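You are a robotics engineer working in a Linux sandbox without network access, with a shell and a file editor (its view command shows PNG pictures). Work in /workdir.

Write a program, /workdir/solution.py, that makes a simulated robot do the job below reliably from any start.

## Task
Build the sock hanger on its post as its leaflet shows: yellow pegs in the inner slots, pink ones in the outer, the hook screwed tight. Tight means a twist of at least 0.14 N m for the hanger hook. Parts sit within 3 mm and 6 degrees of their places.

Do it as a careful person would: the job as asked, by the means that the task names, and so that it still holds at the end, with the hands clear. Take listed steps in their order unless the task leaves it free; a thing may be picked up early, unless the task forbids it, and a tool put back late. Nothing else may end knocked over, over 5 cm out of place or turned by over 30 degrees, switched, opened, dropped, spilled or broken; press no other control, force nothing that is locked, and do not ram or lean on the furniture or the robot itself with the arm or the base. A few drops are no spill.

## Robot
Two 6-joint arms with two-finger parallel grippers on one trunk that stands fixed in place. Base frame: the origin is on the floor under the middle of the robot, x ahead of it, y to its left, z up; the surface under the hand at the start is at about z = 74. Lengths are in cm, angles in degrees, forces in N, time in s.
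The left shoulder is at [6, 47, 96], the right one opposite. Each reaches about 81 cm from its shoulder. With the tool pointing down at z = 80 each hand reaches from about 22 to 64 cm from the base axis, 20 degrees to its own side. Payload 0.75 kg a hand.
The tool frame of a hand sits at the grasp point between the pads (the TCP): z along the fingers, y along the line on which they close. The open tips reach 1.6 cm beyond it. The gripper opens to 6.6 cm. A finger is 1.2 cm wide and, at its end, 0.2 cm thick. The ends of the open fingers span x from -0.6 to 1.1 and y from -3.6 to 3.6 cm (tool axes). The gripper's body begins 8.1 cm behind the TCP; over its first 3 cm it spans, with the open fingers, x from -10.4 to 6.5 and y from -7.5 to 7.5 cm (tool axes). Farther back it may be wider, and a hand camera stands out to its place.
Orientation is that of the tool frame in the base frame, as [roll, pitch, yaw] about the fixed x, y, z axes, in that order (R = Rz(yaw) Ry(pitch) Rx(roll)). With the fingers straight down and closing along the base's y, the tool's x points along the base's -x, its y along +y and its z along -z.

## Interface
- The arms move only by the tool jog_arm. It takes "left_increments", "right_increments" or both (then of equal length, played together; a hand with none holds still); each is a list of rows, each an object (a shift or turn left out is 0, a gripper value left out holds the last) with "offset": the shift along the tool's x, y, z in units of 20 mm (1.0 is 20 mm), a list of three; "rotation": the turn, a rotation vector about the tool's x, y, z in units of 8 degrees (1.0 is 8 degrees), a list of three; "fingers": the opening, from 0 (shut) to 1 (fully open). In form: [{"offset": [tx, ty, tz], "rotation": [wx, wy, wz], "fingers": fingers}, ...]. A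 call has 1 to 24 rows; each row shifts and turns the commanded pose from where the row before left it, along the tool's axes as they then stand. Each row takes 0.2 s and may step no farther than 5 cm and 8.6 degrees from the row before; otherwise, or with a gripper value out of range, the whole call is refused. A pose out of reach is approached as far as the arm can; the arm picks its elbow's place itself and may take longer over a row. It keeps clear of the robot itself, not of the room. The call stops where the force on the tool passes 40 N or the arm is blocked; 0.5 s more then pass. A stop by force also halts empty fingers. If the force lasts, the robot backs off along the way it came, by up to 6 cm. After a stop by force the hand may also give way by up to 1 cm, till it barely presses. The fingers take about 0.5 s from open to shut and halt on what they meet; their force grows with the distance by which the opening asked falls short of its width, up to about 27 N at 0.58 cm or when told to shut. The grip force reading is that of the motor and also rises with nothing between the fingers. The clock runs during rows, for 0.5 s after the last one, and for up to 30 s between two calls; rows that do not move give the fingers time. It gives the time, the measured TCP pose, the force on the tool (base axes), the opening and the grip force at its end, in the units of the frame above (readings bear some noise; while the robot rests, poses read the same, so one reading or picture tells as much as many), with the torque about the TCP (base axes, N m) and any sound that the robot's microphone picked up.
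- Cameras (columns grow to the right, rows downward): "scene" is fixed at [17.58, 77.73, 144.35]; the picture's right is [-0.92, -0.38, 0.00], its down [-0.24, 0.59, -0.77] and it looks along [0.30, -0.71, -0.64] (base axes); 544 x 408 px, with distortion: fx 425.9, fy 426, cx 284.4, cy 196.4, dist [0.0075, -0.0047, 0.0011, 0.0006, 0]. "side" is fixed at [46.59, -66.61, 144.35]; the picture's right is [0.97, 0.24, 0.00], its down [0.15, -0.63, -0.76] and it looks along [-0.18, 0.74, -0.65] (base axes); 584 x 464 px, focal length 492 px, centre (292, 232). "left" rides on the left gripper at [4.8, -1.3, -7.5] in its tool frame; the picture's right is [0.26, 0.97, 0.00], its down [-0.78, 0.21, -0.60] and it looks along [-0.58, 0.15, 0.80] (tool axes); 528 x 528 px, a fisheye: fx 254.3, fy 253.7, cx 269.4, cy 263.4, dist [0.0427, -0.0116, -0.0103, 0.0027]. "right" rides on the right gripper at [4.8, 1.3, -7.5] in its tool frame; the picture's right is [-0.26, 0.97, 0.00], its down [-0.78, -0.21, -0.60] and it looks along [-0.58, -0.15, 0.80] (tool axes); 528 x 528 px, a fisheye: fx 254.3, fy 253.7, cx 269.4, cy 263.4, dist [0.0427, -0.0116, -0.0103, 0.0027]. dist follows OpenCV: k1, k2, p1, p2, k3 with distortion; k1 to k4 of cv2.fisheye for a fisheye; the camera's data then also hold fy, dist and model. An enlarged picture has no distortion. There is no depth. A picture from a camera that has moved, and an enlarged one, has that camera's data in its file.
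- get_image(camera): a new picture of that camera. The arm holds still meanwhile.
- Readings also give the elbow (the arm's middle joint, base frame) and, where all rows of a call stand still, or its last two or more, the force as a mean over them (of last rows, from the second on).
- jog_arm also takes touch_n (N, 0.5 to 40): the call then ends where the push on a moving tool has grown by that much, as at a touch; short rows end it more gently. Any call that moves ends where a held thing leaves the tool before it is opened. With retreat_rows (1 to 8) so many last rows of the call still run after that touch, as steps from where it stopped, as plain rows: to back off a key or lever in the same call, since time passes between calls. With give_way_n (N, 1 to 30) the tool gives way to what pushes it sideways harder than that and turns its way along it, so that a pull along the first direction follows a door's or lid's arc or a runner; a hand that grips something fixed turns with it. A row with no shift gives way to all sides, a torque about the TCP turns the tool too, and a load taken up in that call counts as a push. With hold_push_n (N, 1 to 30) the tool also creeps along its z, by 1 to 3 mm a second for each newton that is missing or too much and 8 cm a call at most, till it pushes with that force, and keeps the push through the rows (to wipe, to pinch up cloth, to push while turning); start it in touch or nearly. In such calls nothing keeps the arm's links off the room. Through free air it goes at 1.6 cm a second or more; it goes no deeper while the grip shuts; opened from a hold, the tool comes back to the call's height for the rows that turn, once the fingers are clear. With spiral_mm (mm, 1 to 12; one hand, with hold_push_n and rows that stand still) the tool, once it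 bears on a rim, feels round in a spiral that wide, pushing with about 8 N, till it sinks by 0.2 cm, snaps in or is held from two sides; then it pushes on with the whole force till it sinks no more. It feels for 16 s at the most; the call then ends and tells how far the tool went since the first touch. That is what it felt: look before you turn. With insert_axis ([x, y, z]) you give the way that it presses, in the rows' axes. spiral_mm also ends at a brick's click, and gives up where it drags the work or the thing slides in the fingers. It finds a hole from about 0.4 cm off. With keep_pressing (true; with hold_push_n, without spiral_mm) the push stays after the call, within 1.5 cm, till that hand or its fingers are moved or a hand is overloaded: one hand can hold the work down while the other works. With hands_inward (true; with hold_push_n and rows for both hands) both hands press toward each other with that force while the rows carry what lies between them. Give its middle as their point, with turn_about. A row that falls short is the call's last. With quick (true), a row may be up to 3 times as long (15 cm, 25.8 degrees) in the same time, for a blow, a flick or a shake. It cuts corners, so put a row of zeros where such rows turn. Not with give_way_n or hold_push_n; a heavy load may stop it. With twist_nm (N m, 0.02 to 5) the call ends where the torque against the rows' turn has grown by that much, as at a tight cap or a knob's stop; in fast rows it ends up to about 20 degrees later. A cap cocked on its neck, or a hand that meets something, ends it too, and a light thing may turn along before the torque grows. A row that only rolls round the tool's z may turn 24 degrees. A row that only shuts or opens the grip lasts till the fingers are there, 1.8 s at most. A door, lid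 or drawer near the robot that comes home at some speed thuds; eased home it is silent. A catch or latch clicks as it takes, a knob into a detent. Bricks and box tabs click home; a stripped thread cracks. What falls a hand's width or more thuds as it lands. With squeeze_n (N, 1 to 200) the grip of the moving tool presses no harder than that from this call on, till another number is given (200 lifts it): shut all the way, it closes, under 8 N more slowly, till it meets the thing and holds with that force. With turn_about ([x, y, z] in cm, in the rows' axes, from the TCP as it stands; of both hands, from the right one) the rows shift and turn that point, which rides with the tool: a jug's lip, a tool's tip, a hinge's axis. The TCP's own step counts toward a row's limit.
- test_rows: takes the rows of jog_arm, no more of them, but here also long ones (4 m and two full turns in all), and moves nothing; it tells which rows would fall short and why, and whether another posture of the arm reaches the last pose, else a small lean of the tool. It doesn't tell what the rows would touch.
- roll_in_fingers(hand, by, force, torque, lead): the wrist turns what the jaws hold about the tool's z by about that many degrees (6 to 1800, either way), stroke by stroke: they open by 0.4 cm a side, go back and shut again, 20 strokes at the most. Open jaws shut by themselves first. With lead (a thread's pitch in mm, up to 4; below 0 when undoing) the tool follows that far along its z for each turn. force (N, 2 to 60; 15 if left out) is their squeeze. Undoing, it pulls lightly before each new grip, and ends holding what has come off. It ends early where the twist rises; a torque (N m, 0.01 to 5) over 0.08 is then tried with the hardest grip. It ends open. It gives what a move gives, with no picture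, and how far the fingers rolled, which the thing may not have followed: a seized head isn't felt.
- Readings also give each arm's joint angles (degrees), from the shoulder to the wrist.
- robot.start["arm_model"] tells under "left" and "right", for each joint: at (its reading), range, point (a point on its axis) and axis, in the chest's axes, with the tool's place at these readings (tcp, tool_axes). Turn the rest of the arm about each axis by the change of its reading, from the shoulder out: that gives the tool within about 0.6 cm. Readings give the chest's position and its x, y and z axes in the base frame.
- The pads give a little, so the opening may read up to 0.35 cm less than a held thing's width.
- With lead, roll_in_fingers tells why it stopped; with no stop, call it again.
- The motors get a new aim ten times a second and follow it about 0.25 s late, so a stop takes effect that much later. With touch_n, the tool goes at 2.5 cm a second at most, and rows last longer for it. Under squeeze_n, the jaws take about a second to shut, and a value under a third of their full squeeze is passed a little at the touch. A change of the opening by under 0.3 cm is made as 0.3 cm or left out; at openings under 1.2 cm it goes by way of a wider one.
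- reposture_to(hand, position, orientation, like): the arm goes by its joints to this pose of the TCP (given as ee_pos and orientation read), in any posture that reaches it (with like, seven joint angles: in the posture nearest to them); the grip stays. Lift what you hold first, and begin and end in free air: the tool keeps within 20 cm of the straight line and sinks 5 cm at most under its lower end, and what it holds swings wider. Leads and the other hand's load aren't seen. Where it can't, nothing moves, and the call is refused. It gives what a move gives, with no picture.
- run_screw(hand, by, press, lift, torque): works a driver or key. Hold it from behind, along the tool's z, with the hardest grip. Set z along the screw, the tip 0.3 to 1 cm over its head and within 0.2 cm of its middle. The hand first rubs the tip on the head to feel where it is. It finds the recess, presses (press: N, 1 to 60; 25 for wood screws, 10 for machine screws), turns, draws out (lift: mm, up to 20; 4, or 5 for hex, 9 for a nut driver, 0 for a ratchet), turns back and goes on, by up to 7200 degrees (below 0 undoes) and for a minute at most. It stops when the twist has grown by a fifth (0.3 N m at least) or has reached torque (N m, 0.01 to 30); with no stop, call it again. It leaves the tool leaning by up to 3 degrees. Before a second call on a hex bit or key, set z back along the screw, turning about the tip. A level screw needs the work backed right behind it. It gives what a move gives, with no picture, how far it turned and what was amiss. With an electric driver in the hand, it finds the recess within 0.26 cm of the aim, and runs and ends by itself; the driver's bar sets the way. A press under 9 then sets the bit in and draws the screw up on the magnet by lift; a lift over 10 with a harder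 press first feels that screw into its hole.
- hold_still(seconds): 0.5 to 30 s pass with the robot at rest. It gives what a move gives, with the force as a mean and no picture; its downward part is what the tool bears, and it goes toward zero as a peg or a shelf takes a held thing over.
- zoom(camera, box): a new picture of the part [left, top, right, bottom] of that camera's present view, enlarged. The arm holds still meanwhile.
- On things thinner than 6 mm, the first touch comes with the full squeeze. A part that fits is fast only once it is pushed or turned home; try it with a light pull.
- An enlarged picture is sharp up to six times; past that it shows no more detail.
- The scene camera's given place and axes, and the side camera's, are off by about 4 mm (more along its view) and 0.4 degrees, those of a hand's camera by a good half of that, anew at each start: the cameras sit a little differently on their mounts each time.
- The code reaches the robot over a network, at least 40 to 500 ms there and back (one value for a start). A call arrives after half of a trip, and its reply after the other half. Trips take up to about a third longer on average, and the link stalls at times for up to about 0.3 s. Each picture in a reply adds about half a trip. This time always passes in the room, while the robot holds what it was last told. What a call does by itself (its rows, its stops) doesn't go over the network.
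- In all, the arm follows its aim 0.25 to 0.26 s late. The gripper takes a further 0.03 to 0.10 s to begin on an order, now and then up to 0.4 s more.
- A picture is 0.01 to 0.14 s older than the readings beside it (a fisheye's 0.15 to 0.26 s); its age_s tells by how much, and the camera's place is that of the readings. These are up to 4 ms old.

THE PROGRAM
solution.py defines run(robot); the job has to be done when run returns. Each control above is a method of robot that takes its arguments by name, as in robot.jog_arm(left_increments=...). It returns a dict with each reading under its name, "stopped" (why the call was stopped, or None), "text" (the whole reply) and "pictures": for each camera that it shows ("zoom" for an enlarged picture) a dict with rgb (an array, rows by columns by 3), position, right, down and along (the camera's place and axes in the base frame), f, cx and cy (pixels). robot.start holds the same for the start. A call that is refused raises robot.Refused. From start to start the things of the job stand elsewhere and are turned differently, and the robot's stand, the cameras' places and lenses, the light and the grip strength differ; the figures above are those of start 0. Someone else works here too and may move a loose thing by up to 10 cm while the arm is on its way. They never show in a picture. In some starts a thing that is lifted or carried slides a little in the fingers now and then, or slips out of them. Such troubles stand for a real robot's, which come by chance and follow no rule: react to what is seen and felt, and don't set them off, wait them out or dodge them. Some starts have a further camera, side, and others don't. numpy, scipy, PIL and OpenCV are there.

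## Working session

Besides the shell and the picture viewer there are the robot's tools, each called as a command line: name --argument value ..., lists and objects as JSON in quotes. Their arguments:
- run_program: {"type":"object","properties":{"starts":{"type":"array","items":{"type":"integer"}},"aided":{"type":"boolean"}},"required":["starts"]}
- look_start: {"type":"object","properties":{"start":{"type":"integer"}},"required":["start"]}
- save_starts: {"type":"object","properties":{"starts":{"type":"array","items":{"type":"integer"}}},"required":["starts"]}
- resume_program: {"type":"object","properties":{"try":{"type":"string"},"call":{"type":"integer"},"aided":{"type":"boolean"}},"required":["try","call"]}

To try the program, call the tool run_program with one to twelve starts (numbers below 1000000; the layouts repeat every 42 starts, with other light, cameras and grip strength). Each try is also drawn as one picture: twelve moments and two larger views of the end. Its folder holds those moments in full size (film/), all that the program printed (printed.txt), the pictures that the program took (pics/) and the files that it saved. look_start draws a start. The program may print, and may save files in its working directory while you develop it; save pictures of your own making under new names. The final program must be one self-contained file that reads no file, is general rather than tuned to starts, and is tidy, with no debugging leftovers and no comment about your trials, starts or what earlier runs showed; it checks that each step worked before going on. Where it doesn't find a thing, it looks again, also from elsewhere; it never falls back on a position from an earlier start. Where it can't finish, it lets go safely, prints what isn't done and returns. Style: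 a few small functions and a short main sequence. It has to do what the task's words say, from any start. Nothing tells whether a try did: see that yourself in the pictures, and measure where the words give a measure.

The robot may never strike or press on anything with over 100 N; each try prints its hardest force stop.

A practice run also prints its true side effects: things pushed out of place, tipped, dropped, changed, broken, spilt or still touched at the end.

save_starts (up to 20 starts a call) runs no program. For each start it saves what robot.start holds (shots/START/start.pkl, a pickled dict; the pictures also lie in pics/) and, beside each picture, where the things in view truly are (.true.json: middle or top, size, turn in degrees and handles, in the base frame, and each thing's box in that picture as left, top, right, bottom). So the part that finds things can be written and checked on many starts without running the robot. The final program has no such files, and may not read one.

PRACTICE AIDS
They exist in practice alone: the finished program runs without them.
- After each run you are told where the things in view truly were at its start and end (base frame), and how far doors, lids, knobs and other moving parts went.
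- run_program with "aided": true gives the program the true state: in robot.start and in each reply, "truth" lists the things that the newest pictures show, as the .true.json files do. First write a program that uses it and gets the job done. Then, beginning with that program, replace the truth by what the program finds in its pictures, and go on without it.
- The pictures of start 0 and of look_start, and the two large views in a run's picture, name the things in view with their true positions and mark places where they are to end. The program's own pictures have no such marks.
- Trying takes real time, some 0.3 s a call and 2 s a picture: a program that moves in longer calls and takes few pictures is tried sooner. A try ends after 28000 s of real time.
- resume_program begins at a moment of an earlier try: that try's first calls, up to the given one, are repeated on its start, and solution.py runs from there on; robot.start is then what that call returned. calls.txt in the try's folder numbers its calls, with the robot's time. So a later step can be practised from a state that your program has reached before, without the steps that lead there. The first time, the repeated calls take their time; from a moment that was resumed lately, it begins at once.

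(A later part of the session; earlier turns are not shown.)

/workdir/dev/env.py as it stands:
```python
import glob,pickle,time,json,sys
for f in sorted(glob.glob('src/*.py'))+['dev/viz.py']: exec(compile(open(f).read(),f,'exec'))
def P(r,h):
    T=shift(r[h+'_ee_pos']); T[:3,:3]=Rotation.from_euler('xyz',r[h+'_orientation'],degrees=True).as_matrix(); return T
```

```bash
cd /workdir && cat src/80_planning.py src/85_skills.py
```

```text
# ---------------------------------------------------------------- choosing grasps and hands

SPARES = (1.6, 0), (0.9, 2)  # how much wider than a part the fingers come to it, with the risk of that
BACK = 5.0  # and from how far
SKEWS = (22, 1.2), (-22, 1.2), (42, 2.4), (-42, 2.4)  # turns of the fingers across a part, with the width that they add
APART = 0.7  # the least room between the two grippers
HANDOVER = 3.0  # the cost of passing a part to the other hand
MEETINGS = (shift(box((-11, -3), range(-20, 21, 10), (8, 14, 20)))[:, None]
            @ turn(Rotation.random(500, random_state=0).as_rotvec(degrees=True))).reshape(-1, 4, 4)


class Grasp:
    """The tool's pose in a part's frame and the opening to come with.

    risk: how poorly it holds; awkward: how ill it suits fitting the part; slack: how far the part may shift."""
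    seen = False

    def __init__(self, pose, lean, width, opening, risk, awkward, slack):
        self.pose, self.lean, self.width, self.opening = pose, lean, width, opening
        self.risk, self.awkward, self.slack = risk, awkward, slack

    def bodies(self, back=0.0):
        return gripper(self.pose @ shift(-back * Z), self.opening)

    def keeps_off(self, other):
        """Whether this grasp can be made and undone while the other holds."""
        holding = gripper(other.pose, other.width)
        return clearance(gripper(self.pose, self.width) + self.bodies() + self.bodies(2.5), holding, APART) >= APART


def pinches(step, middle, closing, up, half, width, risk, awkward=NEVER, slack=IN_FINGERS):
    """Grasps about a middle, coming down against up; deep ones, and ones whose tips stay within half below it."""
    for lean, side, (spare, tight) in itertools.product(np.arange(-90, 91, step), (1, -1), SPARES):
        sin, cos = np.sin(np.radians(lean)), np.cos(np.radians(lean))
        along = sin * np.cross(up, closing) - cos * up
        deep = 0.9 - 0.5 * abs(sin)
        shallow = max((half - 0.2 - 0.5 * abs(sin)) / max(cos, 0.01), -0.1)
        for depth in [deep, shallow] if shallow < deep - 0.2 else [min(deep, shallow)]:
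            pose = frame(middle + depth * along, side * closing, along) @ shift(-TIP)
            yield Grasp(pose, lean, width, width + spare, risk + tight + deep - depth, awkward + (lean / 60) ** 2, slack)


def arm_faces():
    """Across the bar, on its flats, on the tenon; and, for arms that lie far off, rolled or turned askew."""
    for side in (1, -1):
        for x, awkward in ((2.6, 0), (3.4, 1)):
            yield x * X + 0.5 * Z, Y, side * Z, 0.5, 2.2, 0, awkward if side > 0 else NEVER
        for x, risk in ((5.4, 0), (10.5, 0), (13.2, 0.3), (14.3, 1)):
            yield x * X + 0.5 * Z, Y, side * Z, 0.5, 2.2, risk
            yield x * X + 0.5 * Z, Z, side * Y, 1.1, 1.0, risk
        yield 2.1 * X - 1.2 * Z, X, unit(side * Y - Z), 0.8, 1.6, 1.5
        for x, (skew, half, width) in itertools.product((2.1, 4, 10.5, 14.3), ((22, 0.9, 2.3), (45, 0.9, 2.3), (68, 0.5, 1.4))):
            for skewed in turn(skew * np.array([X, -X])):
                yield x * X + 0.5 * Z, apply(skewed, Y), apply(skewed, side * Z), half, width, 7, NEVER, ASKEW
        for x, (skew, extra) in itertools.product((3.4, 13.2), SKEWS):
            for closing, up, half, width in ((Y, side * Z, 0.5, 2.2), (Z, side * Y, 1.1, 1.0)):
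                yield x * X + 0.5 * Z, apply(turn(skew * up), closing), up, half, width + extra, 6 + extra, NEVER, ASKEW


def hook_faces():
    """On the ring, the nut, the stem and the disc's rim."""
    yield 9.7 * Z, Y, Z, 1.2, 0.76, 0, 0
    for out in ring(1, 0, 12):
        yield 2.2 * out + 0.3 * Z, Z, out, 1.1, 0.6, 0.5
        if out[1] >= 0 > -out[0] - 0.9:
            yield 1.7 * Z, out, Z, 1.0, 2.7, 0, 0.5
            yield 4.0 * Z, out, Z, 1.1, 0.76, 1.5, NEVER, ASKEW


def peg_faces():
    """On the head and on the body; and askew, for pegs that lie under the hanger."""
    for closing, up, head, body, awkward in ((Y, X, 1.4, 1.0, 2.5), (X, Y, 2.2, 1.5, 0)):
        yield 0.6 * Z, closing, Z, 0.45, head, 0, awkward
        yield -2.35 * Z, closing, Z, 0.7, body, 0, awkward + 1
        yield -4.3 * Z, closing, Z, 0.7, body, 0.2
        for side, z, (skew, extra) in itertools.product((up, -up), (-1.7, -4.0), SKEWS):
            yield z * Z, apply(turn(skew * up), closing), side, 1.4 - body / 2, body + extra, 6 + extra, NEVER, ASKEW


@functools.cache
def grasps(shape):
    found = [grasp for face in {ARM: arm_faces, HOOK: hook_faces}.get(shape, peg_faces)()
             for grasp in pinches(7.5 if shape in PEGS.values() and len(face) < 8 else 15, *face)
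             if clearance(grasp.bodies() + grasp.bodies(2.5), [(shape, np.eye(4))], 0.15) >= 0.15]
    for grasp in found:
        slant = angle(apply(grasp.pose, CAMERA) - shape.low[2] * Z, Z)
        grasp.awkward += 3 * soft(slant, 60, 85) + (shape is not ARM) * 4 * soft(slant, 18, 5)
    return found


class Lifting:
    """A part's way from where it lies. stations: (its pose, how far back the tool is, fingers open, least room)."""
    cost = 0

    def __init__(self, part):
        self.height = 7.5 if part.shape in PEGS.values() and part.pose[2, 2] > 0.9 else 4.0
        self.stations = [(part.pose, 0.3, False, 0.2), (part.pose, 0.3, True, 0.2), (part.pose, 1.5, True, 0.35),
                         (part.pose, BACK, True, 0.5)]
        self.stations += [(shift(height * Z) @ part.pose, 0, False, 0.35) for height in np.arange(self.height, 1, -2)]


def easiest(scene, hand, part, choice, ways):
    """(cost, way) for each grasp of a choice that can go one of the ways; far worse ones than the best are left out."""
    tools = np.array([grasp.pose @ shift(-0.5 * Z * (grasp is hand.grasp)) for grasp in choice])
    joints = hand.joints_for(np.array([[pose @ tools @ shift(-back * Z) for pose, back, *_ in way.stations] for way in ways]))
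    swing = np.ptp(joints, axis=1).max(-1)
    costs = strain(joints).max(1) + np.where(swing > 170, NEVER, 5 * soft(swing, 50, 150)) + [[way.cost] for way in ways]
    if isinstance(ways[0], Lifting):
        costs += [grasp.risk for grasp in choice]
    else:
        costs += [grasp.awkward for grasp in choice] + 2 * soft(joints[..., 2].min(1), 62, 30) ** 2
    things, found, limit = scene.things([part]), {}, NEVER
    for k, n in zip(*np.unravel_index(np.argsort(costs, None), costs.shape)):
        cost, grasp = costs[k, n], choice[n]
        if cost >= limit:
            break
        for posture, (*_, wide, least) in zip(joints[k, :, n], ways[k].stations):
            if cost < NEVER and grasp not in found:
                room = clearance(hand.bodies(posture, grasp.opening if wide else grasp.width), things, 2 * least + 0.2)
                cost += NEVER if room < least else soft(room, 2 * least + 0.2, least)
        if cost < NEVER and grasp not in found:
            found[grasp], limit = (cost, ways[k]), min(limit, cost + 2 * HANDOVER)
    return found


def meeting(scene, part, given, taken):
    """The giver's joint angles where a part can pass from one (hand, grasp) to another; None if there are none."""
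    (giver, first), (taker, second) = given, taken
    if not (first.keeps_off(second) and second.keeps_off(first)):
        return None
    poses = scene.board @ MEETINGS @ shift(-part.shape.middle)
    for hand, grasp in (given, taken):
        poses = poses[strain(hand.joints_for(poses @ grasp.pose)) < 0.35]
    if not len(poses):
        return None
    joints = np.array([[hand.joints_for(poses @ grasp.pose @ shift(-back * Z)) for back in (0, BACK)]
                       for hand, grasp in (given, taken)])
    costs = (strain(joints).sum((0, 1)) + np.ptp(joints, axis=1).max((0, 2)) / 40 + poses[:, 2, 3] / 20
             + (abs(joints[..., 3]) / 200 + abs(joints[..., 5]) / 400).sum((0, 1)) / 2)
    things = scene.things([part])
    for k in np.argsort(costs)[:40]:
        (gives, gone), (takes, coming) = [[hand.bodies(posture, grasp.opening) for posture in postures]
                                          for (hand, grasp), postures in zip((given, taken), joints[:, :, k])]
        if (costs[k] < NEVER and clearance(gives[3:], takes[3:], 3) >= 3
                and clearance([(part.shape, poses[k])] + gives + gone + takes + coming, things, 3) >= 3):
            return joints[0, 0, k]


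def plan(scene, parts, places):
    """The cheapest chain of (hand, grasp) that takes one of these parts to one of the places: (part, chain, fitting).

    Near arms come first, since seated ones would cover them."""
    shape, starts, ends = parts[0].shape, [], {}
    for hand in scene.hands:
        choice = grasps(shape) + [hand.grasp] * (hand.held in parts)
        ways = [Fitting(scene, hand, *place, MATES[shape], entry) for place in places for entry in MATES[shape].entries]
        fitted = easiest(scene, hand, parts[0], [grasp for grasp in choice if grasp.awkward < NEVER], ways)
        ends.update({(hand, grasp): end for grasp, end in fitted.items()})
        for part in parts:
            far = (shape is ARM) * norm(apply(part.pose, shape.middle) - scene.hub.pose[:3, 3])
            picks = {hand.grasp: (0, None)} if hand.held is part else {}
            if not any(holder.held for holder in scene.hands):
                suited = [grasp for grasp in choice if grasp.slack is not ASKEW or not stands(shape, part.pose)]
                picks = easiest(scene, hand, part, suited, [Lifting(part)])
            starts += [(cost + far, part, [(hand, grasp)]) for grasp, (cost, _) in picks.items()]
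    relays = [(hand, grasp) for hand in scene.hands for grasp in grasps(shape) if grasp.risk < 0.5 and grasp.lean % 45 == 0]
    holds = [*ends, *(relays[k] for k in scene.random.permutation(len(relays))[:200])]
    least = {hand: min((cost for cost, way in ends.values() if way.hand is hand), default=NEVER) for hand in scene.hands}
    queue, reached, order = [], set(), itertools.count()

    def offer(cost, part, chain):
        hand = chain[-1][0]
        passing = HANDOVER + min(least[scene.other(hand)], HANDOVER + least[hand])
        for rest, way in ((passing, None), ends.get(chain[-1], (NEVER, None))):
            if rest < NEVER:
                heapq.heappush(queue, (cost + rest, next(order), cost, part, chain, way))

    for start in starts:
        offer(*start)
    while queue:
        *_, cost, part, chain, way = heapq.heappop(queue)
        if (way or chain[-1] not in reached) and (len(chain) == 1 or meeting(scene, part, *chain[-2:]) is not None):
            if way:
                return part, chain, way
            reached.add(chain[-1])
            for hand, grasp in holds:
                if hand is not chain[-1][0] and (hand, grasp) not in reached and grasp is not hand.grasp:
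                    offer(cost + HANDOVER + grasp.risk, part, chain + [(hand, grasp)])
# ---------------------------------------------------------------- taking, passing, placing and screwing

EMPTY = 0.35  # fingers that shut closer than this hold nothing
FORK = 3.0  # the opening with which the fingers turn the hook by its ring
TIGHT = 0.4  # N m as the wrist reads it, which leaves room for its friction
FREE_SPOTS = box(range(-11, 13, 4), range(-36, 37, 4), [BOARD_TOP])  # to put a part down, in the board's frame


def sight(scene, hand, part, reach, least):
    """Look at a part that is about to be taken. Gives whether it was made out."""
    giver, view, expected = scene.other(hand), hand.look(around(part, reach)), part.pose
    pose = locate(scene, hand, view, part, reach, least)
    if pose is None:
        return False
    turned = half_turns(view, pose) if part.shape is ARM else np.eye(4)
    part.pose = pose @ turned
    if giver.held and rotvec(turned).any():
        giver.grasp.pose, giver.grasp.awkward = inv(turned) @ giver.grasp.pose, NEVER
    if gap(part.pose, expected)[1] > 20 or norm(apply(part.pose - expected, part.shape.middle)) > 2:
        raise Trouble(f'the {NAMES[part.shape]} lies otherwise than was thought')
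    return True


def take(scene, hand, part, grasp):
    """Shut the fingers on a part that lies somewhere or is in the other hand."""
    grasp.risk += 1.5
    hand.set_fingers(grasp.opening)
    scene.travel(hand, hand.joints_for(part.pose @ grasp.pose @ shift(-BACK * Z)))
    if not sight(scene, hand, part, 1.5, SURE if part.shape is ARM and not scene.other(hand).held else FAIR):
        scene.forget(part)
        raise Trouble(f"the {NAMES[part.shape]} isn't where it was")
    for back in (1.5, 0):
        if clearance(gripper(part.pose @ grasp.pose, grasp.opening)[1:], scene.things([part]), 0.1) <= 0:
            raise Trouble(f'there is no room to take the {NAMES[part.shape]} this way')
        hand.line_to(part.pose @ grasp.pose @ shift(-back * Z))
        hand.settle(0.2)
        if hand.miss() > 0.9:
            hand.line_to(hand.pose @ shift(-BACK * Z))
            raise Trouble(f'the {hand.name} hand meets something')
        if back:
            sight(scene, hand, part, 0.6, GOOD)
    hand.set_fingers(0)
    hand.held, hand.grasp = part, copy.copy(grasp)
    if hand.opening < EMPTY or grasp.slack is not ASKEW and abs(hand.opening + 0.1 - grasp.width) > 0.55:
        release(hand)
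        scene.forget(part)
        raise Trouble(f'the fingers missed the {NAMES[part.shape]}')
    if hand.opening > grasp.width - 0.05:
        hand.grasp.slack = ASKEW
    grasp.risk, part.play = grasp.risk - 1.5, Part.play


def release(hand):
    hand.follow([hand.joints], still=0)
    hand.set_fingers(hand.grasp.opening)
    hand.held = None
    with contextlib.suppress(Trouble):
        hand.line_to(hand.pose @ shift(-BACK * Z))


def pick_up(scene, part, hand, grasp):
    """Lift a part and, if it lay by the table's edge, take it in over the board."""
    scene.park(scene.other(hand))
    height = Lifting(part).height
    take(scene, hand, part, grasp)
    hand.line_to(shift(height * Z) @ hand.pose_at(hand.target))
    check_grip(scene, hand)
    inward = -9 - apply(inv(scene.board) @ part.pose, part.shape.middle)[0]
    for rise in (0, 2, 4) if inward > 2 else ():
        goal = like(hand.joints_for(shift([inward, 0, rise]) @ hand.pose_at(hand.target)), hand.target)
        if strain(goal) < NEVER and scene.room(hand, goal, 2) > 1.5 and scene.is_free(hand, hand.target, goal, 1.5):
            hand.follow([goal], pace=2.5)
            break


def hand_over(scene, part, given, taken):
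    (giver, _), (taker, grasp) = given, taken
    scene.park(taker)
    scene.travel(giver, meeting(scene, part, given, taken))
    check_grip(scene, giver)
    take(scene, taker, part, grasp)
    release(giver)
    scene.park(giver)
    taker.update(giver.reply)
    check_grip(scene, taker)


def resting_tool(scene, hand, turned):
    """The tool's pose, turned like this but for its heading, with the held part on a free spot; None if there is none."""
    part = hand.held
    corners = np.vstack([apply(turned @ inv(hand.grasp.pose), part.shape.extent), apply(turned, ball(TIP, 1.0))])
    spots = apply(scene.board, FREE_SPOTS[norm(FREE_SPOTS[:, :2], axis=1) > 20])
    tools = (shift(spots)[:, None] @ turn(np.arange(0, 360, 20)[:, None] * Z)
             @ shift(-np.r_[corners[:, :2].mean(0), corners[:, 2].min()]) @ turned).reshape(-1, 4, 4)
    costs = sum(strain(hand.joints_for(shift(height * Z) @ tools @ shift(-back * Z))) for height, back in ((3, 0), (0, BACK)))
    costs += norm(tools[:, :2, 3] - hand.pose[:2, 3], axis=1) / 20
    things = scene.things()
    return next((tools[k] for k in np.argsort(costs) if costs[k] < NEVER
                 and scene.room(hand, hand.joints_for(tools[k]), 3, things[1:]) >= 3
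                 and clearance(gripper(tools[k], hand.grasp.opening) + gripper(tools[k] @ shift(-BACK * Z), hand.grasp.opening),
                               things, 0.5) >= 0.5), None)


def put_down(scene, hand):
    """Set the held part on a free spot of the board; the hook on its disc, if that can be."""
    part = hand.held
    turns = [hand.grasp.pose] * (part.shape is HOOK) + [turn(tilt * Y) for tilt in (180, 150)]
    tool = next((tool for turned in turns if (tool := resting_tool(scene, hand, turned)) is not None), None)
    if tool is None:
        raise Trouble(f'there is no room to put the {NAMES[part.shape]} down')
    scene.park(scene.other(hand))
    scene.travel(hand, hand.joints_for(shift(3 * Z) @ tool))
    hand.line_to(shift(-0.5 * Z) @ tool, 0.5, touch_n=25)
    release(hand)
    scene.forget(part)


def insert(scene, fitting):
    hand, part, target = fitting.hand, fitting.hand.held, fitting.target
    scene.park(scene.other(hand))
    scene.travel(hand, hand.joints_for(fitting.waiting()))
    hand.grasp.awkward += 2
    if not any(fitting.attempt() for _ in range(3)):
        raise Trouble(f"the {NAMES[part.shape]} doesn't go in")
    if part.shape is PEGS['pink']:
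        with contextlib.suppress(Trouble):
            fitting.straighten()
    release(hand)
    part.pose, part.seated, part.play = target.pose @ fitting.seat, True, 2.5
    height = fitting.inspect(part)
    if height is None:
        scene.forget(part)
        raise Trouble(f"the {NAMES[part.shape]} didn't stay in its place")
    if height > 1.0:
        part.pose, part.seated = part.pose @ shift(height * Z), False
        raise Trouble(f'the {NAMES[part.shape]} stands too high')


def fork(hand, hook, tilt, roll, back=0.0):
    """The tool's poses astride the hook's ring, leaning away from the shoulder."""
    middle = apply(hook.pose, RING * Z)
    outward = middle - hand.shoulder
    return (shift(middle) @ turn(np.degrees(np.arctan2(outward[1], outward[0])) * Z) @ turn((180 - tilt) * Y)
            @ turn(np.multiply.outer(roll, Z)) @ shift((1.1 - back) * Z - TIP))


def see_hook(scene, hand, hook):
    """See how the hook is turned on the hub."""
    view, slack, yaws = hand.look(around(hook, 1)), (0.6, (2, 2, 15)), turn(np.arange(0, 360, 20)[:, None] * Z)
    screen(scene, hand, view, hook)
    rough = best(search(view, HOOK, hook.pose @ yaws[:, None], 2.5, 5, slack))
    found = best(fit(view, HOOK, guess, slack, span) for guess in rough.pose @ yaws for span in (12, 32))
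    if found.match < FAIR:
        raise Trouble("the hook isn't to be seen on the hub")
    hook.pose = upright(view.pose @ found.pose)


def stroke(scene, hand, hook, tilt):
    """Turn the hook by up to half a turn, with the fingers as a fork. Gives whether it is tight."""
    def roll_to(roll, limit):
        rolls = np.linspace(hand.target[5], roll, 2 + int(abs(roll - hand.target[5]) / 8))[1:]
        return hand.follow(hand.joints_for(fork(hand, hook, tilt, rolls)), twist_nm=limit)

    see_hook(scene, hand, hook)
    across = inv(fork(hand, hook, tilt, 0))[:3, :3] @ hook.pose[:3, 1]
    first = (np.degrees(np.arctan2(-across[0], across[1])) + 165) % 180 - 165
    hand.follow([hand.joints_for(fork(hand, hook, tilt, first, 5.5))])
    hand.settle(0.15)
    hand.line_to(fork(hand, hook, tilt, first))
    hand.set_fingers(FORK)
    tight = False
    if roll_to(min(first + 225, 145), 0.15):
        for roll in hand.joints[5] + np.arange(3, 25, 3):
            roll_to(roll, 1.0)
            if tight := -hand.pose[:3, 2] @ hand.reply[hand.name + '_moment'] > TIGHT:
                break
    last = hand.joints[5] - 35
    for _ in range(4):
        if not roll_to(last, 1.0):
            break
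    hand.set_fingers(FORK + 1.5)
    hand.line_to(fork(hand, hook, tilt, last, 5.5))
    hook.pose = hook.pose @ turn((first - last) * Z)
    return tight


def screw(scene, hook):
    def cost(choice):
        hand, tilt = choice
        return max(strain(hand.joints_for(fork(hand, hook, tilt, 0, back))) for back in (0, 5.5)) + tilt / 12

    hand, tilt = min(itertools.product(scene.hands, range(0, 45, 2)), key=cost)
    scene.park(scene.other(hand))
    hand.set_fingers(FORK + 1.5)
    scene.travel(hand, hand.joints_for(fork(hand, hook, tilt, scene.random.uniform(-70, 20), 5.5)))
    if not any(stroke(scene, hand, hook, tilt) for _ in range(16)):
        raise Trouble("the hook doesn't get tight")
```

```bash
cd /workdir && cat src/90_job.py; cat dev/hooks.py; cat dev/x18.py; cat dev/st.py
```

```text
# ---------------------------------------------------------------- the job

TRIES = 8


def seated(scene, shape):
    return [part for part in scene.parts if part.shape is shape and part.seated]


def free_places(scene, shape):
    """(target, seat, cost) of the places for a kind of part; far ones are to be filled first."""
    if shape is HOOK:
        return [(scene.hub, shift(ARM_TOP * Z) @ turn(yaw * Z), 0) for yaw in range(0, 360, 20)]
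    if shape is ARM:
        places = [(scene.hub, turn(yaw * Z), 2.5 * (yaw > 90)) for yaw in range(0, 360, 90)]
    else:
        places = [(arm, shift([SLOTS[shape.colour], 0, ARM_TOP]) @ turn(yaw * Z), 4 * (gap(arm.pose, scene.hub.pose)[1] > 45))
                  for arm in seated(scene, ARM) for yaw in (0, 180)]
    return [(target, seat, cost) for target, seat, cost in places
            if all(norm(apply(target.pose @ seat - part.pose, shape.middle)) > 3 for part in seated(scene, shape))]


def choose(scene, shape, places):
    """The part to go on with, its chain of holds and its fitting."""
    loose = [part for part in scene.parts if part.shape is shape and not part.seated]
    parts = [hand.held for hand in scene.hands if hand.held] or loose
    if found := parts and plan(scene, parts, places):
        return found
    for hand in scene.hands:
        if hand.held:
            put_down(scene, hand)
    for part in parts:
        scene.forget(part)
    raise Trouble(f'no {NAMES[shape]} can be brought to its place')


def recover(scene):
    """Note what the fingers have lost, put down what can't be made out in them, and look for all that is missing."""
    reply = scene.hands[0].robot.hold_still(seconds=0.5)
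    for hand in scene.hands:
        hand.update(reply)
        if hand.held and hand.opening < EMPTY:
            part, hand.held = hand.held, None
            scene.forget(part)
    for hand in scene.hands:
        if hand.held and not check_grip(scene, hand):
            scene.park(scene.other(hand))
            scene.park(hand)
            if not check_grip(scene, hand):
                put_down(scene, hand)
    if not any(hand.held for hand in scene.hands):
        survey(scene)


def persist(scene, step, *args):
    """Do a step; after a trouble, take stock and begin it afresh."""
    for attempt in range(TRIES):
        try:
            if attempt and scene.parts:
                recover(scene)
            return step(scene, *args)
        except Trouble:
            if attempt == TRIES - 1:
                raise


def bring(scene, shape, places):
    """Take a part of this kind through its chain of holds. Gives the fitting that it is then ready for."""
    for _ in range(7):
        part, chain, fitting = choose(scene, shape, places)
        if chain[0][0].held is not part:
            pick_up(scene, part, *chain[0])
        elif len(chain) > 1:
            hand_over(scene, part, *chain[:2])
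        else:
            return fitting
    raise Trouble(f'the {NAMES[shape]} only goes from hand to hand')


def stand_hook(scene):
    """A hook that lies would roll away when the board is jogged."""
    if any(part.shape is HOOK and not stands(HOOK, part.pose) for part in scene.parts):
        spot = turn(45 * Z) @ shift([-11, -24, BOARD_TOP])
        put_down(scene, bring(scene, HOOK, [(scene.hub, spot @ turn(yaw * Z), 0) for yaw in range(0, 360, 20)]).hand)
        survey(scene)


def install(scene, shape):
    """Put one more part of a kind in its place; the hook is also screwed tight."""
    if len(seated(scene, shape)) < NEEDED[shape]:
        insert(scene, bring(scene, shape, free_places(scene, shape)))
    if shape is HOOK:
        screw(scene, *seated(scene, HOOK))


def get_ready(scene):
    for hand in scene.hands[::-1]:
        scene.park(hand)
    find_hub(scene)
    calibrate(scene)


def find_parts(scene):
    scene.hints = list(apply(scene.board, np.array([[0, 25, BOARD_TOP], [-2, -27, BOARD_TOP]])))
    for _ in range(2):
        survey(scene)


def withdraw(scene):
    """Put down what is still held and take the hands clear."""
    for hand in scene.hands:
        with contextlib.suppress(Trouble):
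            if hand.held:
                put_down(scene, hand)
        with contextlib.suppress(Trouble):
            scene.park(hand)


def run(robot):
    scene = Scene(robot)
    to_do = [shape for shape, count in NEEDED.items() for _ in range(count)]
    try:
        for step in (get_ready, find_parts, stand_hook):
            persist(scene, step)
        while to_do:
            persist(scene, install, to_do[0])
            to_do.pop(0)
    except (Trouble, robot.Refused) as trouble:
        print(f'Stopped because {trouble}. Not done:', ', '.join(NAMES[shape] for shape in to_do))
    withdraw(scene)
import pickle,time,traceback
np.set_printoptions(precision=2,suppress=True,linewidth=250)
LOG=open('log.txt','w'); DUMP=[]; TRUTH=[None]; NOW=[0.0]
def say(*a): print('%6.1f'%NOW[0],*a,file=LOG,flush=True)
def pp(T): return '%s %s'%(T[:3,3],rotvec(T).round(1))
_jog=Hand.jog
def jog(self,rows,**o):
    r=_jog(self,rows,**o); NOW[0]=self.reply['t']; T=self.pose_at(self.target)
    say(self.name[0],len(rows),o or '','q',self.joints.round(),'p',self.pose[:3,3],'err',self.pose[:3,3]-T[:3,3],'lag',self.aim-self.reading,'F',self.reply[self.name+'_ft_force'],self.reply[self.name+'_moment'],'w',self.opening,r or '')
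    if o or r: say('   TEXT',[l for l in self.reply['text'].split('\n') if not any(k in l for k in('_ee_pos','_orientation','_ft_force','_moment','_grip_','_joint angles','_elbow','chest ')) and not l.startswith('t:')])
    return r
Hand.jog=jog
class Tap:
    def __init__(s,robot): s.__dict__.update(r=robot,n=0,pics=0,start=robot.start,Refused=robot.Refused); TRUTH[0]=robot.start.get('truth')
    def __getattr__(s,k):
        f=getattr(s.r,k)
        def g(**a):
            r=f(**a); s.n+=1
            if r.get('pictures'): s.pics+=1; TRUTH[0]=r.get('truth'); s.last=list(r['pictures'].values())[0]
            return r
        return g
_look=Hand.look
def look(self,points=None):
    v=_look(self,points); v.id=len(DUMP); v.hand=self.name
    DUMP.append(dict(hand=self.name,pic={k:x for k,x in self.robot.last.items() if k!='rgb'},jpg=cv2.imencode('.png',v.rgb)[1],pose=v.pose,gains=self.gains,mount=self.mount,opening=self.opening,truth=TRUTH[0],call=self.robot.n,t=NOW[0],fits=[]))
    say('LOOK',v.id,self.name,'call',self.robot.n); return v
Hand.look=look
def dump(): pickle.dump(DUMP,open('views.pkl','wb'))
def truth(name): return [t for t in TRUTH[0] or [] if name in t['name']]
def sname(s): return {HUB:'HUB',**{v:'HEAD' for v in HEADS.values()},ARM:'ARM',HOOK:'HOOK',PEGS['yellow']:"PEGS['yellow']",PEGS['pink']:"PEGS['pink']"}.get(s)
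LASTFIT=[]
_fit=fit
def fit(view,shape,pose,*a,**k):
    f=_fit(view,shape,pose,*a,**k); LASTFIT.append(f); return f
_locate=locate
def locate(scene,hand,view,part,*a,**k):
    LASTFIT.clear(); r=_locate(scene,hand,view,part,*a,**k); f=max(LASTFIT,key=lambda f:f.match) if r is None else min(LASTFIT,key=lambda f:sum(gap(view.pose@f.pose,r)))
    DUMP[view.id]['fits'].append((sname(part.shape),f.pose,f.match,f.share,inv(view.pose)@part.pose)); T=view.pose@f.pose; m=part.shape.middle
    say('  locate',sname(part.shape),'n',len(LASTFIT),'m %.2f s %.2f'%(f.match,f.share),'mid',apply(T,m),'moved',apply(T,m)-apply(part.pose,m),rotvec(T@inv(part.pose)).round(1),'' if r is not None else 'REJECTED'); return r
SHAPES={'HUB':HUB,'ARM':ARM,'HOOK':HOOK,"PEGS['yellow']":PEGS['yellow'],"PEGS['pink']":PEGS['pink']}
import io
class _P(pickle.Pickler):
    def persistent_id(s,o):
        if isinstance(o,Shape): return 'S'+sname(o)
        if isinstance(o,Tap): return 'robot'
        if isinstance(o,View): return 'view'
        if isinstance(o,Scene): return None
def _state(o): return o.__dict__
def checkpoint(scene,tag='',**extra):
    r=scene.hands[0].robot; allp=[scene.hub]+scene.parts
    def enc(v):
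        if isinstance(v,Part): return ('#part',allp.index(v))
        if isinstance(v,Shape): return ('#shape',sname(v))
        if isinstance(v,Hand): return ('#hand',scene.hands.index(v))
        if isinstance(v,Grasp): return ('#grasp',dict(v.__dict__))
        if isinstance(v,(list,tuple)): return ('#seq',type(v)==list,[enc(x) for x in v])
        if isinstance(v,dict): return ('#dict',[(enc(k),enc(x)) for k,x in v.items()])
        return v
    E=lambda o,skip=():{k:enc(v) for k,v in o.__dict__.items() if k not in skip}
    st=dict(parts=[E(p) for p in allp],hands=[E(h,('robot','lens','reply')) for h in scene.hands],lens=[{k:x for k,x in h.lens.__dict__.items() if k not in('rgb','image','masks','screens')} for h in scene.hands],scene=E(scene,('hands','hub','parts')),extra={k:enc(v) for k,v in extra.items()},n=r.n)
    pickle.dump(st,open('state_%d.pkl'%r.n,'wb')); say('CHECKPOINT',r.n,tag)
def restore(robot,st):
    scene=Scene.__new__(Scene); robot.n=st['n']; allp=[Part.__new__(Part) for _ in st['parts']]; scene.hands=[Hand.__new__(Hand) for _ in range(2)]
    def dec(v):
        if isinstance(v,tuple) and v and isinstance(v[0],str):
            if v[0]=='#part': return allp[v[1]]
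            if v[0]=='#shape': return SHAPES[v[1]]
            if v[0]=='#hand': return scene.hands[v[1]]
            if v[0]=='#grasp': g=Grasp.__new__(Grasp); g.__dict__.update(v[1]); return g
            if v[0]=='#seq': return (list if v[1] else tuple)(dec(x) for x in v[2])
            if v[0]=='#dict': return {dec(k):dec(x) for k,x in v[1]}
        return v
    for o,d in zip(allp+scene.hands+[scene],st['parts']+st['hands']+[st['scene']]): o.__dict__.update({k:dec(v) for k,v in d.items()})
    scene.hub,scene.parts=allp[0],allp[1:]; scene.hub.seated,scene.hub.play=True,1.5
    for h in scene.hands: h.__dict__.setdefault('grasp',None); h.__dict__.setdefault('gains',1.0); h.sense=-np.sign(h.shoulder[1])
    scene.__dict__.setdefault('hints',[])
    for h,l in zip(scene.hands,st['lens']):
        h.robot=robot; h.lens=View.__new__(View); h.lens.__dict__.update(l,rgb=np.zeros((528,528,3),np.uint8)); h.update(robot.start)
    return scene,{k:dec(v) for k,v in st['extra'].items()}
STATE=None; LASTPART=[None]
_flook=Fitting.look
def flook(self,*a):
    r=_flook(self,*a); rel=inv(self.goal)@self.hand.held.pose
    say('FIT past',r[0],'h %.2f'%r[1],'rot',rotvec(rel).round(1),'F',self.hand.reply[self.hand.name+'_ft_force'],'goal',self.goal[:3,3]-r[2]*Z,rotvec(inv(self.target.pose@self.seat)@self.goal).round(1)); return r
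Fitting.look=flook
def traced(name,show=lambda r:r,owner=None):
    g=getattr(owner,name) if owner else globals()[name]
    def f(*a,**k):
        t0=time.process_time()
        try: r=g(*a,**k)
        except Trouble as t: say('STEP',name,'TROUBLE',t); raise
        say('STEP',name,show(r),'cpu %.1f'%(time.process_time()-t0)); return r
    setattr(owner,name,f) if owner else globals().__setitem__(name,f)
def gname(h,g):
    p=apply(g.pose,TIP); return '%s tip%s z%s x%s w%.1f'%(h.name[0],p.round(1),g.pose[:3,2].round(1),g.pose[:3,0].round(1),g.width)
def showplan(r):
    part,chain,f=r; LASTPART[0]=part; return '%s %s | %s | cost %.1f seat %s entry %s'%(sname(part.shape),apply(part.pose,part.shape.middle).round(1),' > '.join(gname(*h) for h in chain),f.cost,apply(f.goal,part.shape.middle).round(1),f.toward)
traced('choose',showplan)
for n in ('pick_up','hand_over','insert','recover','stroke','screw','survey','put_down'): traced(n)
for n in ('enter','push','inspect','straighten'): traced(n,owner=Fitting)
_see=Fitting.see_target
def see_target(self,*a):
    r=_see(self,*a)
    if self.target.shape is ARM:
        c=apply(self.target.pose,ARM.middle); t=min(truth('hanger arm'),key=lambda t:norm(c-t['centre']),default=None); h=truth('hub')
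        say('YAW',r,'%.1f'%rotvec(inv(self.target.pose@self.seat)@self.goal)[2],'true',t and (t['yaw']+90)%90-45,'hub',h and h[0]['yaw']+45)
    return r
Fitting.see_target=see_target
_identify=identify
def identify(scene,view,shape,spot):
    LASTFIT.clear(); t0=time.process_time(); r=_identify(scene,view,shape,spot); d=DUMP[-1]; fs=sorted(LASTFIT,key=lambda f:-f.match)
    f=fs[0] if r is None else min(fs,key=lambda f:sum(gap(d['pose']@f.pose,r)))
    d['fits'].append((sname(shape),f.pose,f.match,f.share,None)); d['spot']=spot; d['board']=scene.board; d['known']=[(sname(p.shape),p.pose) for p in scene.parts]; d['ok']=r is not None
    T=d['pose']@f.pose; c=apply(T,shape.middle); ts=truth({ARM:'hanger arm',HOOK:'hook'}.get(shape,shape.colour+' peg')); t=min(ts,key=lambda t:norm(c-t['centre']),default=None)
    say('IDENT',len(DUMP)-1,sname(shape),'m %.2f s %.2f'%(f.match,f.share),c,'tilt %.0f'%angle(T[:3,2],Z),'OK' if r is not None else 'NONE','true',t and (c-t['centre'],t['tilt']),'cpu %.1f'%(time.process_time()-t0)); return r
def true_all():
    return {t['name']+str(t['centre']):t for d in DUMP for t in d['truth'] or []}

_ud=half_turns
def half_turns(view,pose):
    r=_ud(view,pose)
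    if rotvec(r).any(): say('STEP FLIPPED view',getattr(view,'id',None),rotvec(r).round())
    return r
def report(scene): return ''.join(str(len(seated(scene,s))) for s in NEEDED)
_run=run; SC=[None]
_install=install
def install(scene,shape):
    _install(scene,shape); part=LASTPART[0]
    if part: say('STEP truth',[(t['name'][:10],t['centre'],t['tilt']) for t in TRUTH[0] or [] if norm(t['centre']-apply(part.pose,shape.middle))<3.5])
    checkpoint(scene,NAMES[shape])
_gr=get_ready
def get_ready(scene): SC[0]=scene; _gr(scene)
_ready=find_parts
def find_parts(scene):
    _ready(scene); say('STEP missing',[sname(s) for s in missing(scene)]); checkpoint(scene,'survey')
_stand=stand_hook
def stand_hook(scene): _stand(scene); checkpoint(scene,'stood')
def run(robot):
    robot=Tap(robot); t0=time.time()
    try:
        if STATE:
            scene,_=restore(robot,STATE); SC[0]=scene
            if not any(p.seated for p in scene.parts): persist(scene,stand_hook)
            for shape,count in NEEDED.items():
                for _ in range(count-len(seated(scene,shape))): persist(scene,install,shape)
            withdraw(scene)
        else: _run(robot)
    except Exception as e: say(traceback.format_exc()); print('EXC',repr(e)[:80],end=' ')
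    finally: print(report(SC[0]),'cpu %.0f real %.0f'%(time.process_time(),time.time()-t0)); dump()
# compact story of runs
import re,sys,glob
for r in sys.argv[1:]:
  for f in sorted(glob.glob(r+'/log.txt'),key=lambda f:int(re.search(r'start(\d+)',f)[1])):
    out=[]; last=None
    for l in open(f):
        m=re.match(r'\s*([\d.]+) STEP (\w+) (.*)',l)
        if not m:
            if re.match(r'\w*(Error|Refused)',l): out.append('!!'+l.strip()[:80])
            continue
        t,k,rest=m.groups(); t=int(float(t))
        if 'TROUBLE' in rest:
            msg='[%d %s:%s]'%(t,k,rest[8:].replace('the ','')[:34])
            if rest==last and k=='choose': continue
            out.append(msg); last=rest
        elif k=='choose': cur=rest.split()[0].replace("PEGS['",'')[0].upper(); last=None
        elif k=='pick_up': out.append(' '+cur)
        elif k=='hand_over': out.append('>')
        elif k=='enter': out.append('+' if 'True' in rest else '-')
        elif k=='inspect': v=rest.split()[0]; out.append('(None)' if v=='None' else '(%.1f)'%float(v) if abs(float(v))>0.35 else '')
        elif k=='stroke': out.append('T' if 'True' in rest else 's')
        elif k=='put_down': out.append('v')
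        elif k=='FLIPPED': out.append('F')
        elif k=='missing': out.append(rest.strip('[]'))
    print(f.split('/')[1],''.join(out),'t=%d'%t)
```

```bash
cd /workdir && cat dev/seg.sh; cat dev/c10.py; python dev/st.py 'runs/043*'
```

```text
#!/bin/bash
# usage: seg.sh RUN t0 t1 [exclude] [width]
awk -v a=$2 -v b=$3 '$1+0>=a && $1+0<=b' $1/log.txt | grep -vE "${4:-XXXX}" | sed -e 's/ \+/ /g' -e 's/\[ /[/g' -e 's/ \]/]/g' -e 's/ lag \[[^]]*\]//' | cut -c1-${5:-170}
exec(open('dev/env.py').read())
import re
np.set_printoptions(precision=2,suppress=True,linewidth=200)
ok=[];bad=[]
for r in sorted(glob.glob('runs/04[123]*')+glob.glob('runs/039*')):
    D=pickle.load(open(r+'/views.pkl','rb')); looks=[]; seq=[]; errs=[]
    for l in open(r+'/log.txt'):
        m=re.search(r'LOOK (\d+)',l)
        if m: looks.append(int(m[1]))
        m=re.search(r' err \[(.*?)\]',l)
        if m: err=np.array(m[1].split(),float)
        if ' FIT past' in l:
            a,b=D[looks[-2]],D[looks[-1]]
            if a['fits'] and a['fits'][0][0].startswith('PEGS') and b['fits'] and b['fits'][0][0]=='ARM':
                peg=a['pose']@a['fits'][0][1]; arm=b['pose']@b['fits'][0][1]
                tip=apply(inv(arm)@peg,-5.8*Z); seq.append((tip[0]-SLOTS[eval(a['fits'][0][0]).colour],float(re.search(r' h (\S+)',l)[1]),err@arm[:3,0]))
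        if 'STEP enter' in l and seq:
            s=np.array(seq); k=np.flatnonzero(s[:,1]>0.3); k=k[-1] if len(k) else 0
            row=[s[k,0],s[k,2],*s[min(k+1,len(s)-1),[0,2]]]
            (ok if 'True' in l else bad).append(row)
            if 'False' in l: print(r[5:],l[:7],'x',s[:,0],'h',s[:,1],'err',s[:,2])
        if 'STEP' in l: seq=[]
ok=np.array(ok); print(len(ok),len(bad)); print(np.percentile(ok,[1,10,50,90,99],axis=0))
043_start210 'ARM', 'ARM', 'ARM'[895 pick_up:arm isn't where it was][1071 choose:no arm can be brought to its place][2294 pick_up:arm isn't where it was] t=2294
043_start215  Hv A+ A>+ A+ A>>>+ H+ssssssT Y+ Y+ Y+ Y>+ P+ P+ P+ P>+ t=1455
043_start216 F Hv A+ A>+ A+ A>>>+ H+ssssssT Y+ Y+ Y+ Y>>>+ P+ P+ P+ P>+ t=1446
043_start217  Hv A+[331 pick_up:arm isn't where it was] A>+ A+ A>+ H+(0.4)ssssssT Y+ Y+ Y+ Y>+ P+ P+ P+ P>+ t=1438
043_start218  Hv A+ A[357 hand_over:left hand was stopped: stopped in ] A>>[461 insert:place for arm is too far for this ][469 insert:place for arm is too far for this ][479 insert:place for arm is too far for this ]>>+ A>+ A>>>+ H-+(0.4)ssssssssT Y+ Y+ Y+ Y>+ P+ P+ P+ P>+ t=1776
043_start219  Hv A+ A+ A+ A+ H+(0.4)ssssssT Y+ Y---[1134 insert:yellow peg doesn't go in]-+ Y+ Y>+ P+(-0.6) P+ P+ P>+ t=1849
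043_start220  Hv A+ A>+ A>+ A>>+ H+(0.4)sssssssT Y+ Y+ Y+ Y>+ P+ P+ P+ P>+ t=1426
043_start221  Hv A+ A+(None)[405 insert:arm didn't stay in its place] A>+ AF[560 hand_over:arm lies otherwise than was though]>+(None)[645 insert:arm didn't stay in its place]F[703 pick_up:arm isn't where it was]F A>+ A>+ H--+(0.4)ssssssT Y+ Y++ Y+ Y>+ P+ P+ P+ P>+ t=1910
043_start222  H>>v A+ A>+ A>+ A>>+[659 pick_up:hook isn't where it was] H+(0.5)ssssssT Y+ Y+ Y+ Y>+ P+ P+ P+ P>+ t=1450
043_start226  H>v A+ A+ A>+ A>>>>>+ H[694 insert:right hand was stopped: stopped in] H+(0.4)ssssssT Y+ Y+ Y+ Y>>>+ P+ P+ P+ P>+ t=1568
043_start228  H>v A+[399 pick_up:arm isn't where it was] A+F[480 pick_up:arm lies otherwise than was though] A>+ A>>+ H+(0.4)ssssssT Y+ Y+ Y--+ Y>+ P+ P+ P+ P>+ t=1781
043_start234  Hv A+ A+ A+ A>+ H---[631 insert:hook doesn't go in]+(0.4)ssssssT Y+ Y+ Y+ Y>---[1183 insert:yellow peg doesn't go in]---[1260 insert:yellow peg doesn't go in]>>+ P+ P+ P+ P>+ t=1731
```

```bash
cd /workdir && bash dev/seg.sh runs/043_start234 1105 1160 "LOOK|locate|YAW" 220
```

```text
1108.3 r 17 q [20. -18. 99. 0. 95. 0.] p [31.72 -37.62 110.82] err [0.17 0.08 0.24] F [3.4, 0.9, 0.9] [0.04, -0.04, -0.02] w 3.81 
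1108.3 STEP hand_over None cpu 1.8
1108.3 STEP choose PEGS['yellow'] [34.5 16.1 92.4] | l tip[-0. 0.4 -2.7] z[0. 0.9 -0.5] x[0. 0.5 0.9] w1.5 | cost 4.1 seat [50.9 12. 83.] entry [-0. -1. -0.] cpu 0.9
1113.0 l 11 q [-30. 2. 117. -102. 43. -21.] p [40.77 11.9 106.67] err [-0.02 0.29 0.21] F [3.6, -2.1, -1.0] [0.0, -0.01, -0.14] w 1.41 
1116.1 l 12 q [-32. 22. 121. -156. 37. -15.] p [48.41 14.71 91.25] err [-0.07 0.25 0.13] F [-0.2, 0.2, 0.9] [-0.02, 0.0, -0.05] w 1.41 
1119.5 l 6 q [-33. 27. 118. -156. 38. -14.] p [49.2 13.22 89.41] err [-0.02 -0.05 0.31] F [-2.4, 1.5, 1.5] [0.07, 0.07, 0.04] w 1.41 
1120.8 l 3 q [-33. 27. 118. -156. 38. -12.] p [48.92 12.82 89.26] err [-0.31 -0.46 0.16] F [1.1, 0.4, 1.1] [0.06, 0.04, 0.01] w 1.41 
1120.8 FIT past [-0.38] h 0.95 rot [13. 1.5 -2.5] F [1.1, 0.4, 1.1] goal [50.37 12.02 84.95] [0. 0. -0.6]
1124.2 l 6 q [-33. 29. 117. -156. 40. -12.] p [49.15 12.66 88.] err [-0.1 -0.53 0.49] F [-2.7, 2.5, 3.7] [0.04, 0.07, 0.09] w 1.41 
1126.0 l 5 q [-33. 29. 118. -156. 41. -11.] p [48.7 13.04 88.02] err [-0.17 -0.55 0.5] F [3.5, -2.0, -1.0] [0.06, 0.05, 0.03] w 1.41 
1126.0 FIT past [-0.08] h -0.31 rot [13.1 1.4 -2.7] F [3.5, -2.0, -1.0] goal [50.37 12.02 84.95] [0. 0. -0.6]
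1130.5 l 11 q [-34. 26. 112. -141. 21. -28.] p [49.42 12.45 88.17] err [-0.1 -0.51 1.1] F [-1.5, 1.3, 2.0] [-0.11, -0.03, -0.01] w 1.41 
1130.5 FIT past [-0.33] h -0.21 rot [0.8 1.9 -4.3] F [-1.5, 1.3, 2.0] goal [50.34 12.08 84.76] [0. 0. 0.3]
1130.5 STEP enter False cpu 1.4
1134.3 l 8 q [-34. 23. 111. -130. 19. -35.] p [49.07 12.07 89.8] err [-0.35 -0.37 0.03] F [0.7, 0.0, -3.9] [-0.03, 0.01, 0.02] w 1.41 
1136.0 l 5 q [-33. 22. 122. -156. 37. -12.] p [47.63 14.13 90.89] err [-0.31 -0.39 0.11] F [3.7, -2.5, -2.2] [0.07, 0.02, -0.04] w 1.41 
1137.4 l 3 q [-33. 22. 122. -158. 38. -12.] p [47.76 14.35 90.94] err [-0.18 -0.17 0.15] F [0.8, -1.4, -0.7] [-0.03, -0.07, -0.05] w 1.41 
1140.7 l 6 q [-34. 27. 118. -159. 38. -11.] p [49. 12.77 89.06] err [-0.14 -0.21 0.11] F [-2.2, 1.7, 1.3] [0.09, 0.01, 0.01] w 1.41 
1142.1 l 3 q [-34. 27. 118. -159. 38. -11.] p [48.87 12.64 88.99] err [-0.27 -0.34 0.04] F [-1.7, -0.1, 1.0] [-0.06, -0.03, 0.01] w 1.41 
1142.1 FIT past [-0.38] h 0.71 rot [13. 0.8 -1.5] F [-1.7, -0.1, 1.0] goal [50.37 11.91 84.91] [0. 0. -0.5]
1145.2 l 5 q [-34. 29. 117. -159. 40. -11.] p [49.11 12.73 87.96] err [-0.15 -0.34 0.48] F [-2.1, 1.3, 3.4] [0.07, 0.05, -0.05] w 1.41 
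1147.0 l 5 q [-33. 29. 119. -159. 41. -10.] p [48.71 13.17 87.97] err [-0.15 -0.29 0.5] F [3.8, -1.6, -1.8] [-0.02, 0.02, -0.01] w 1.41 
1147.0 FIT past [-0.1] h -0.08 rot [13.5 0.6 -2.5] F [3.8, -1.6, -1.8] goal [50.18 11.96 84.69] [0. 0. 0.6]
1150.0 l 4 q [-34. 29. 120. -161. 42. -9.] p [48.53 13.38 87.97] err [-0.08 -0.14 0.48] F [4.3, -1.8, 0.1] [0.05, -0.02, 0.01] w 1.41 
1150.0 FIT past [0.18] h -0.03 rot [13.6 0.7 -1.9] F [4.3, -1.8, 0.1] goal [50.02 11.77 84.63] [0. 0. 0.8]
1154.5 l 12 q [-35. 25. 113. -149. 20. -23.] p [49.33 12.56 88.18] err [0.19 -0.12 1.15] F [-1.8, 2.6, 3.0] [-0.08, -0.06, -0.03] w 1.41 
1154.5 FIT past [-0.07] h 0.10 rot [1.1 0.7 -1.5] F [-1.8, 2.6, 3.0] goal [50.37 11.95 84.48] [0. 0. 0.2]
1154.5 STEP enter False cpu 2.1
1158.4 l 8 q [-35. 23. 112. -140. 18. -30.] p [48.84 12.13 89.66] err [-0.49 -0.42 -0.05] F [2.0, -1.4, -2.1] [0.12, 0.07, 0.02] w 1.41 
```

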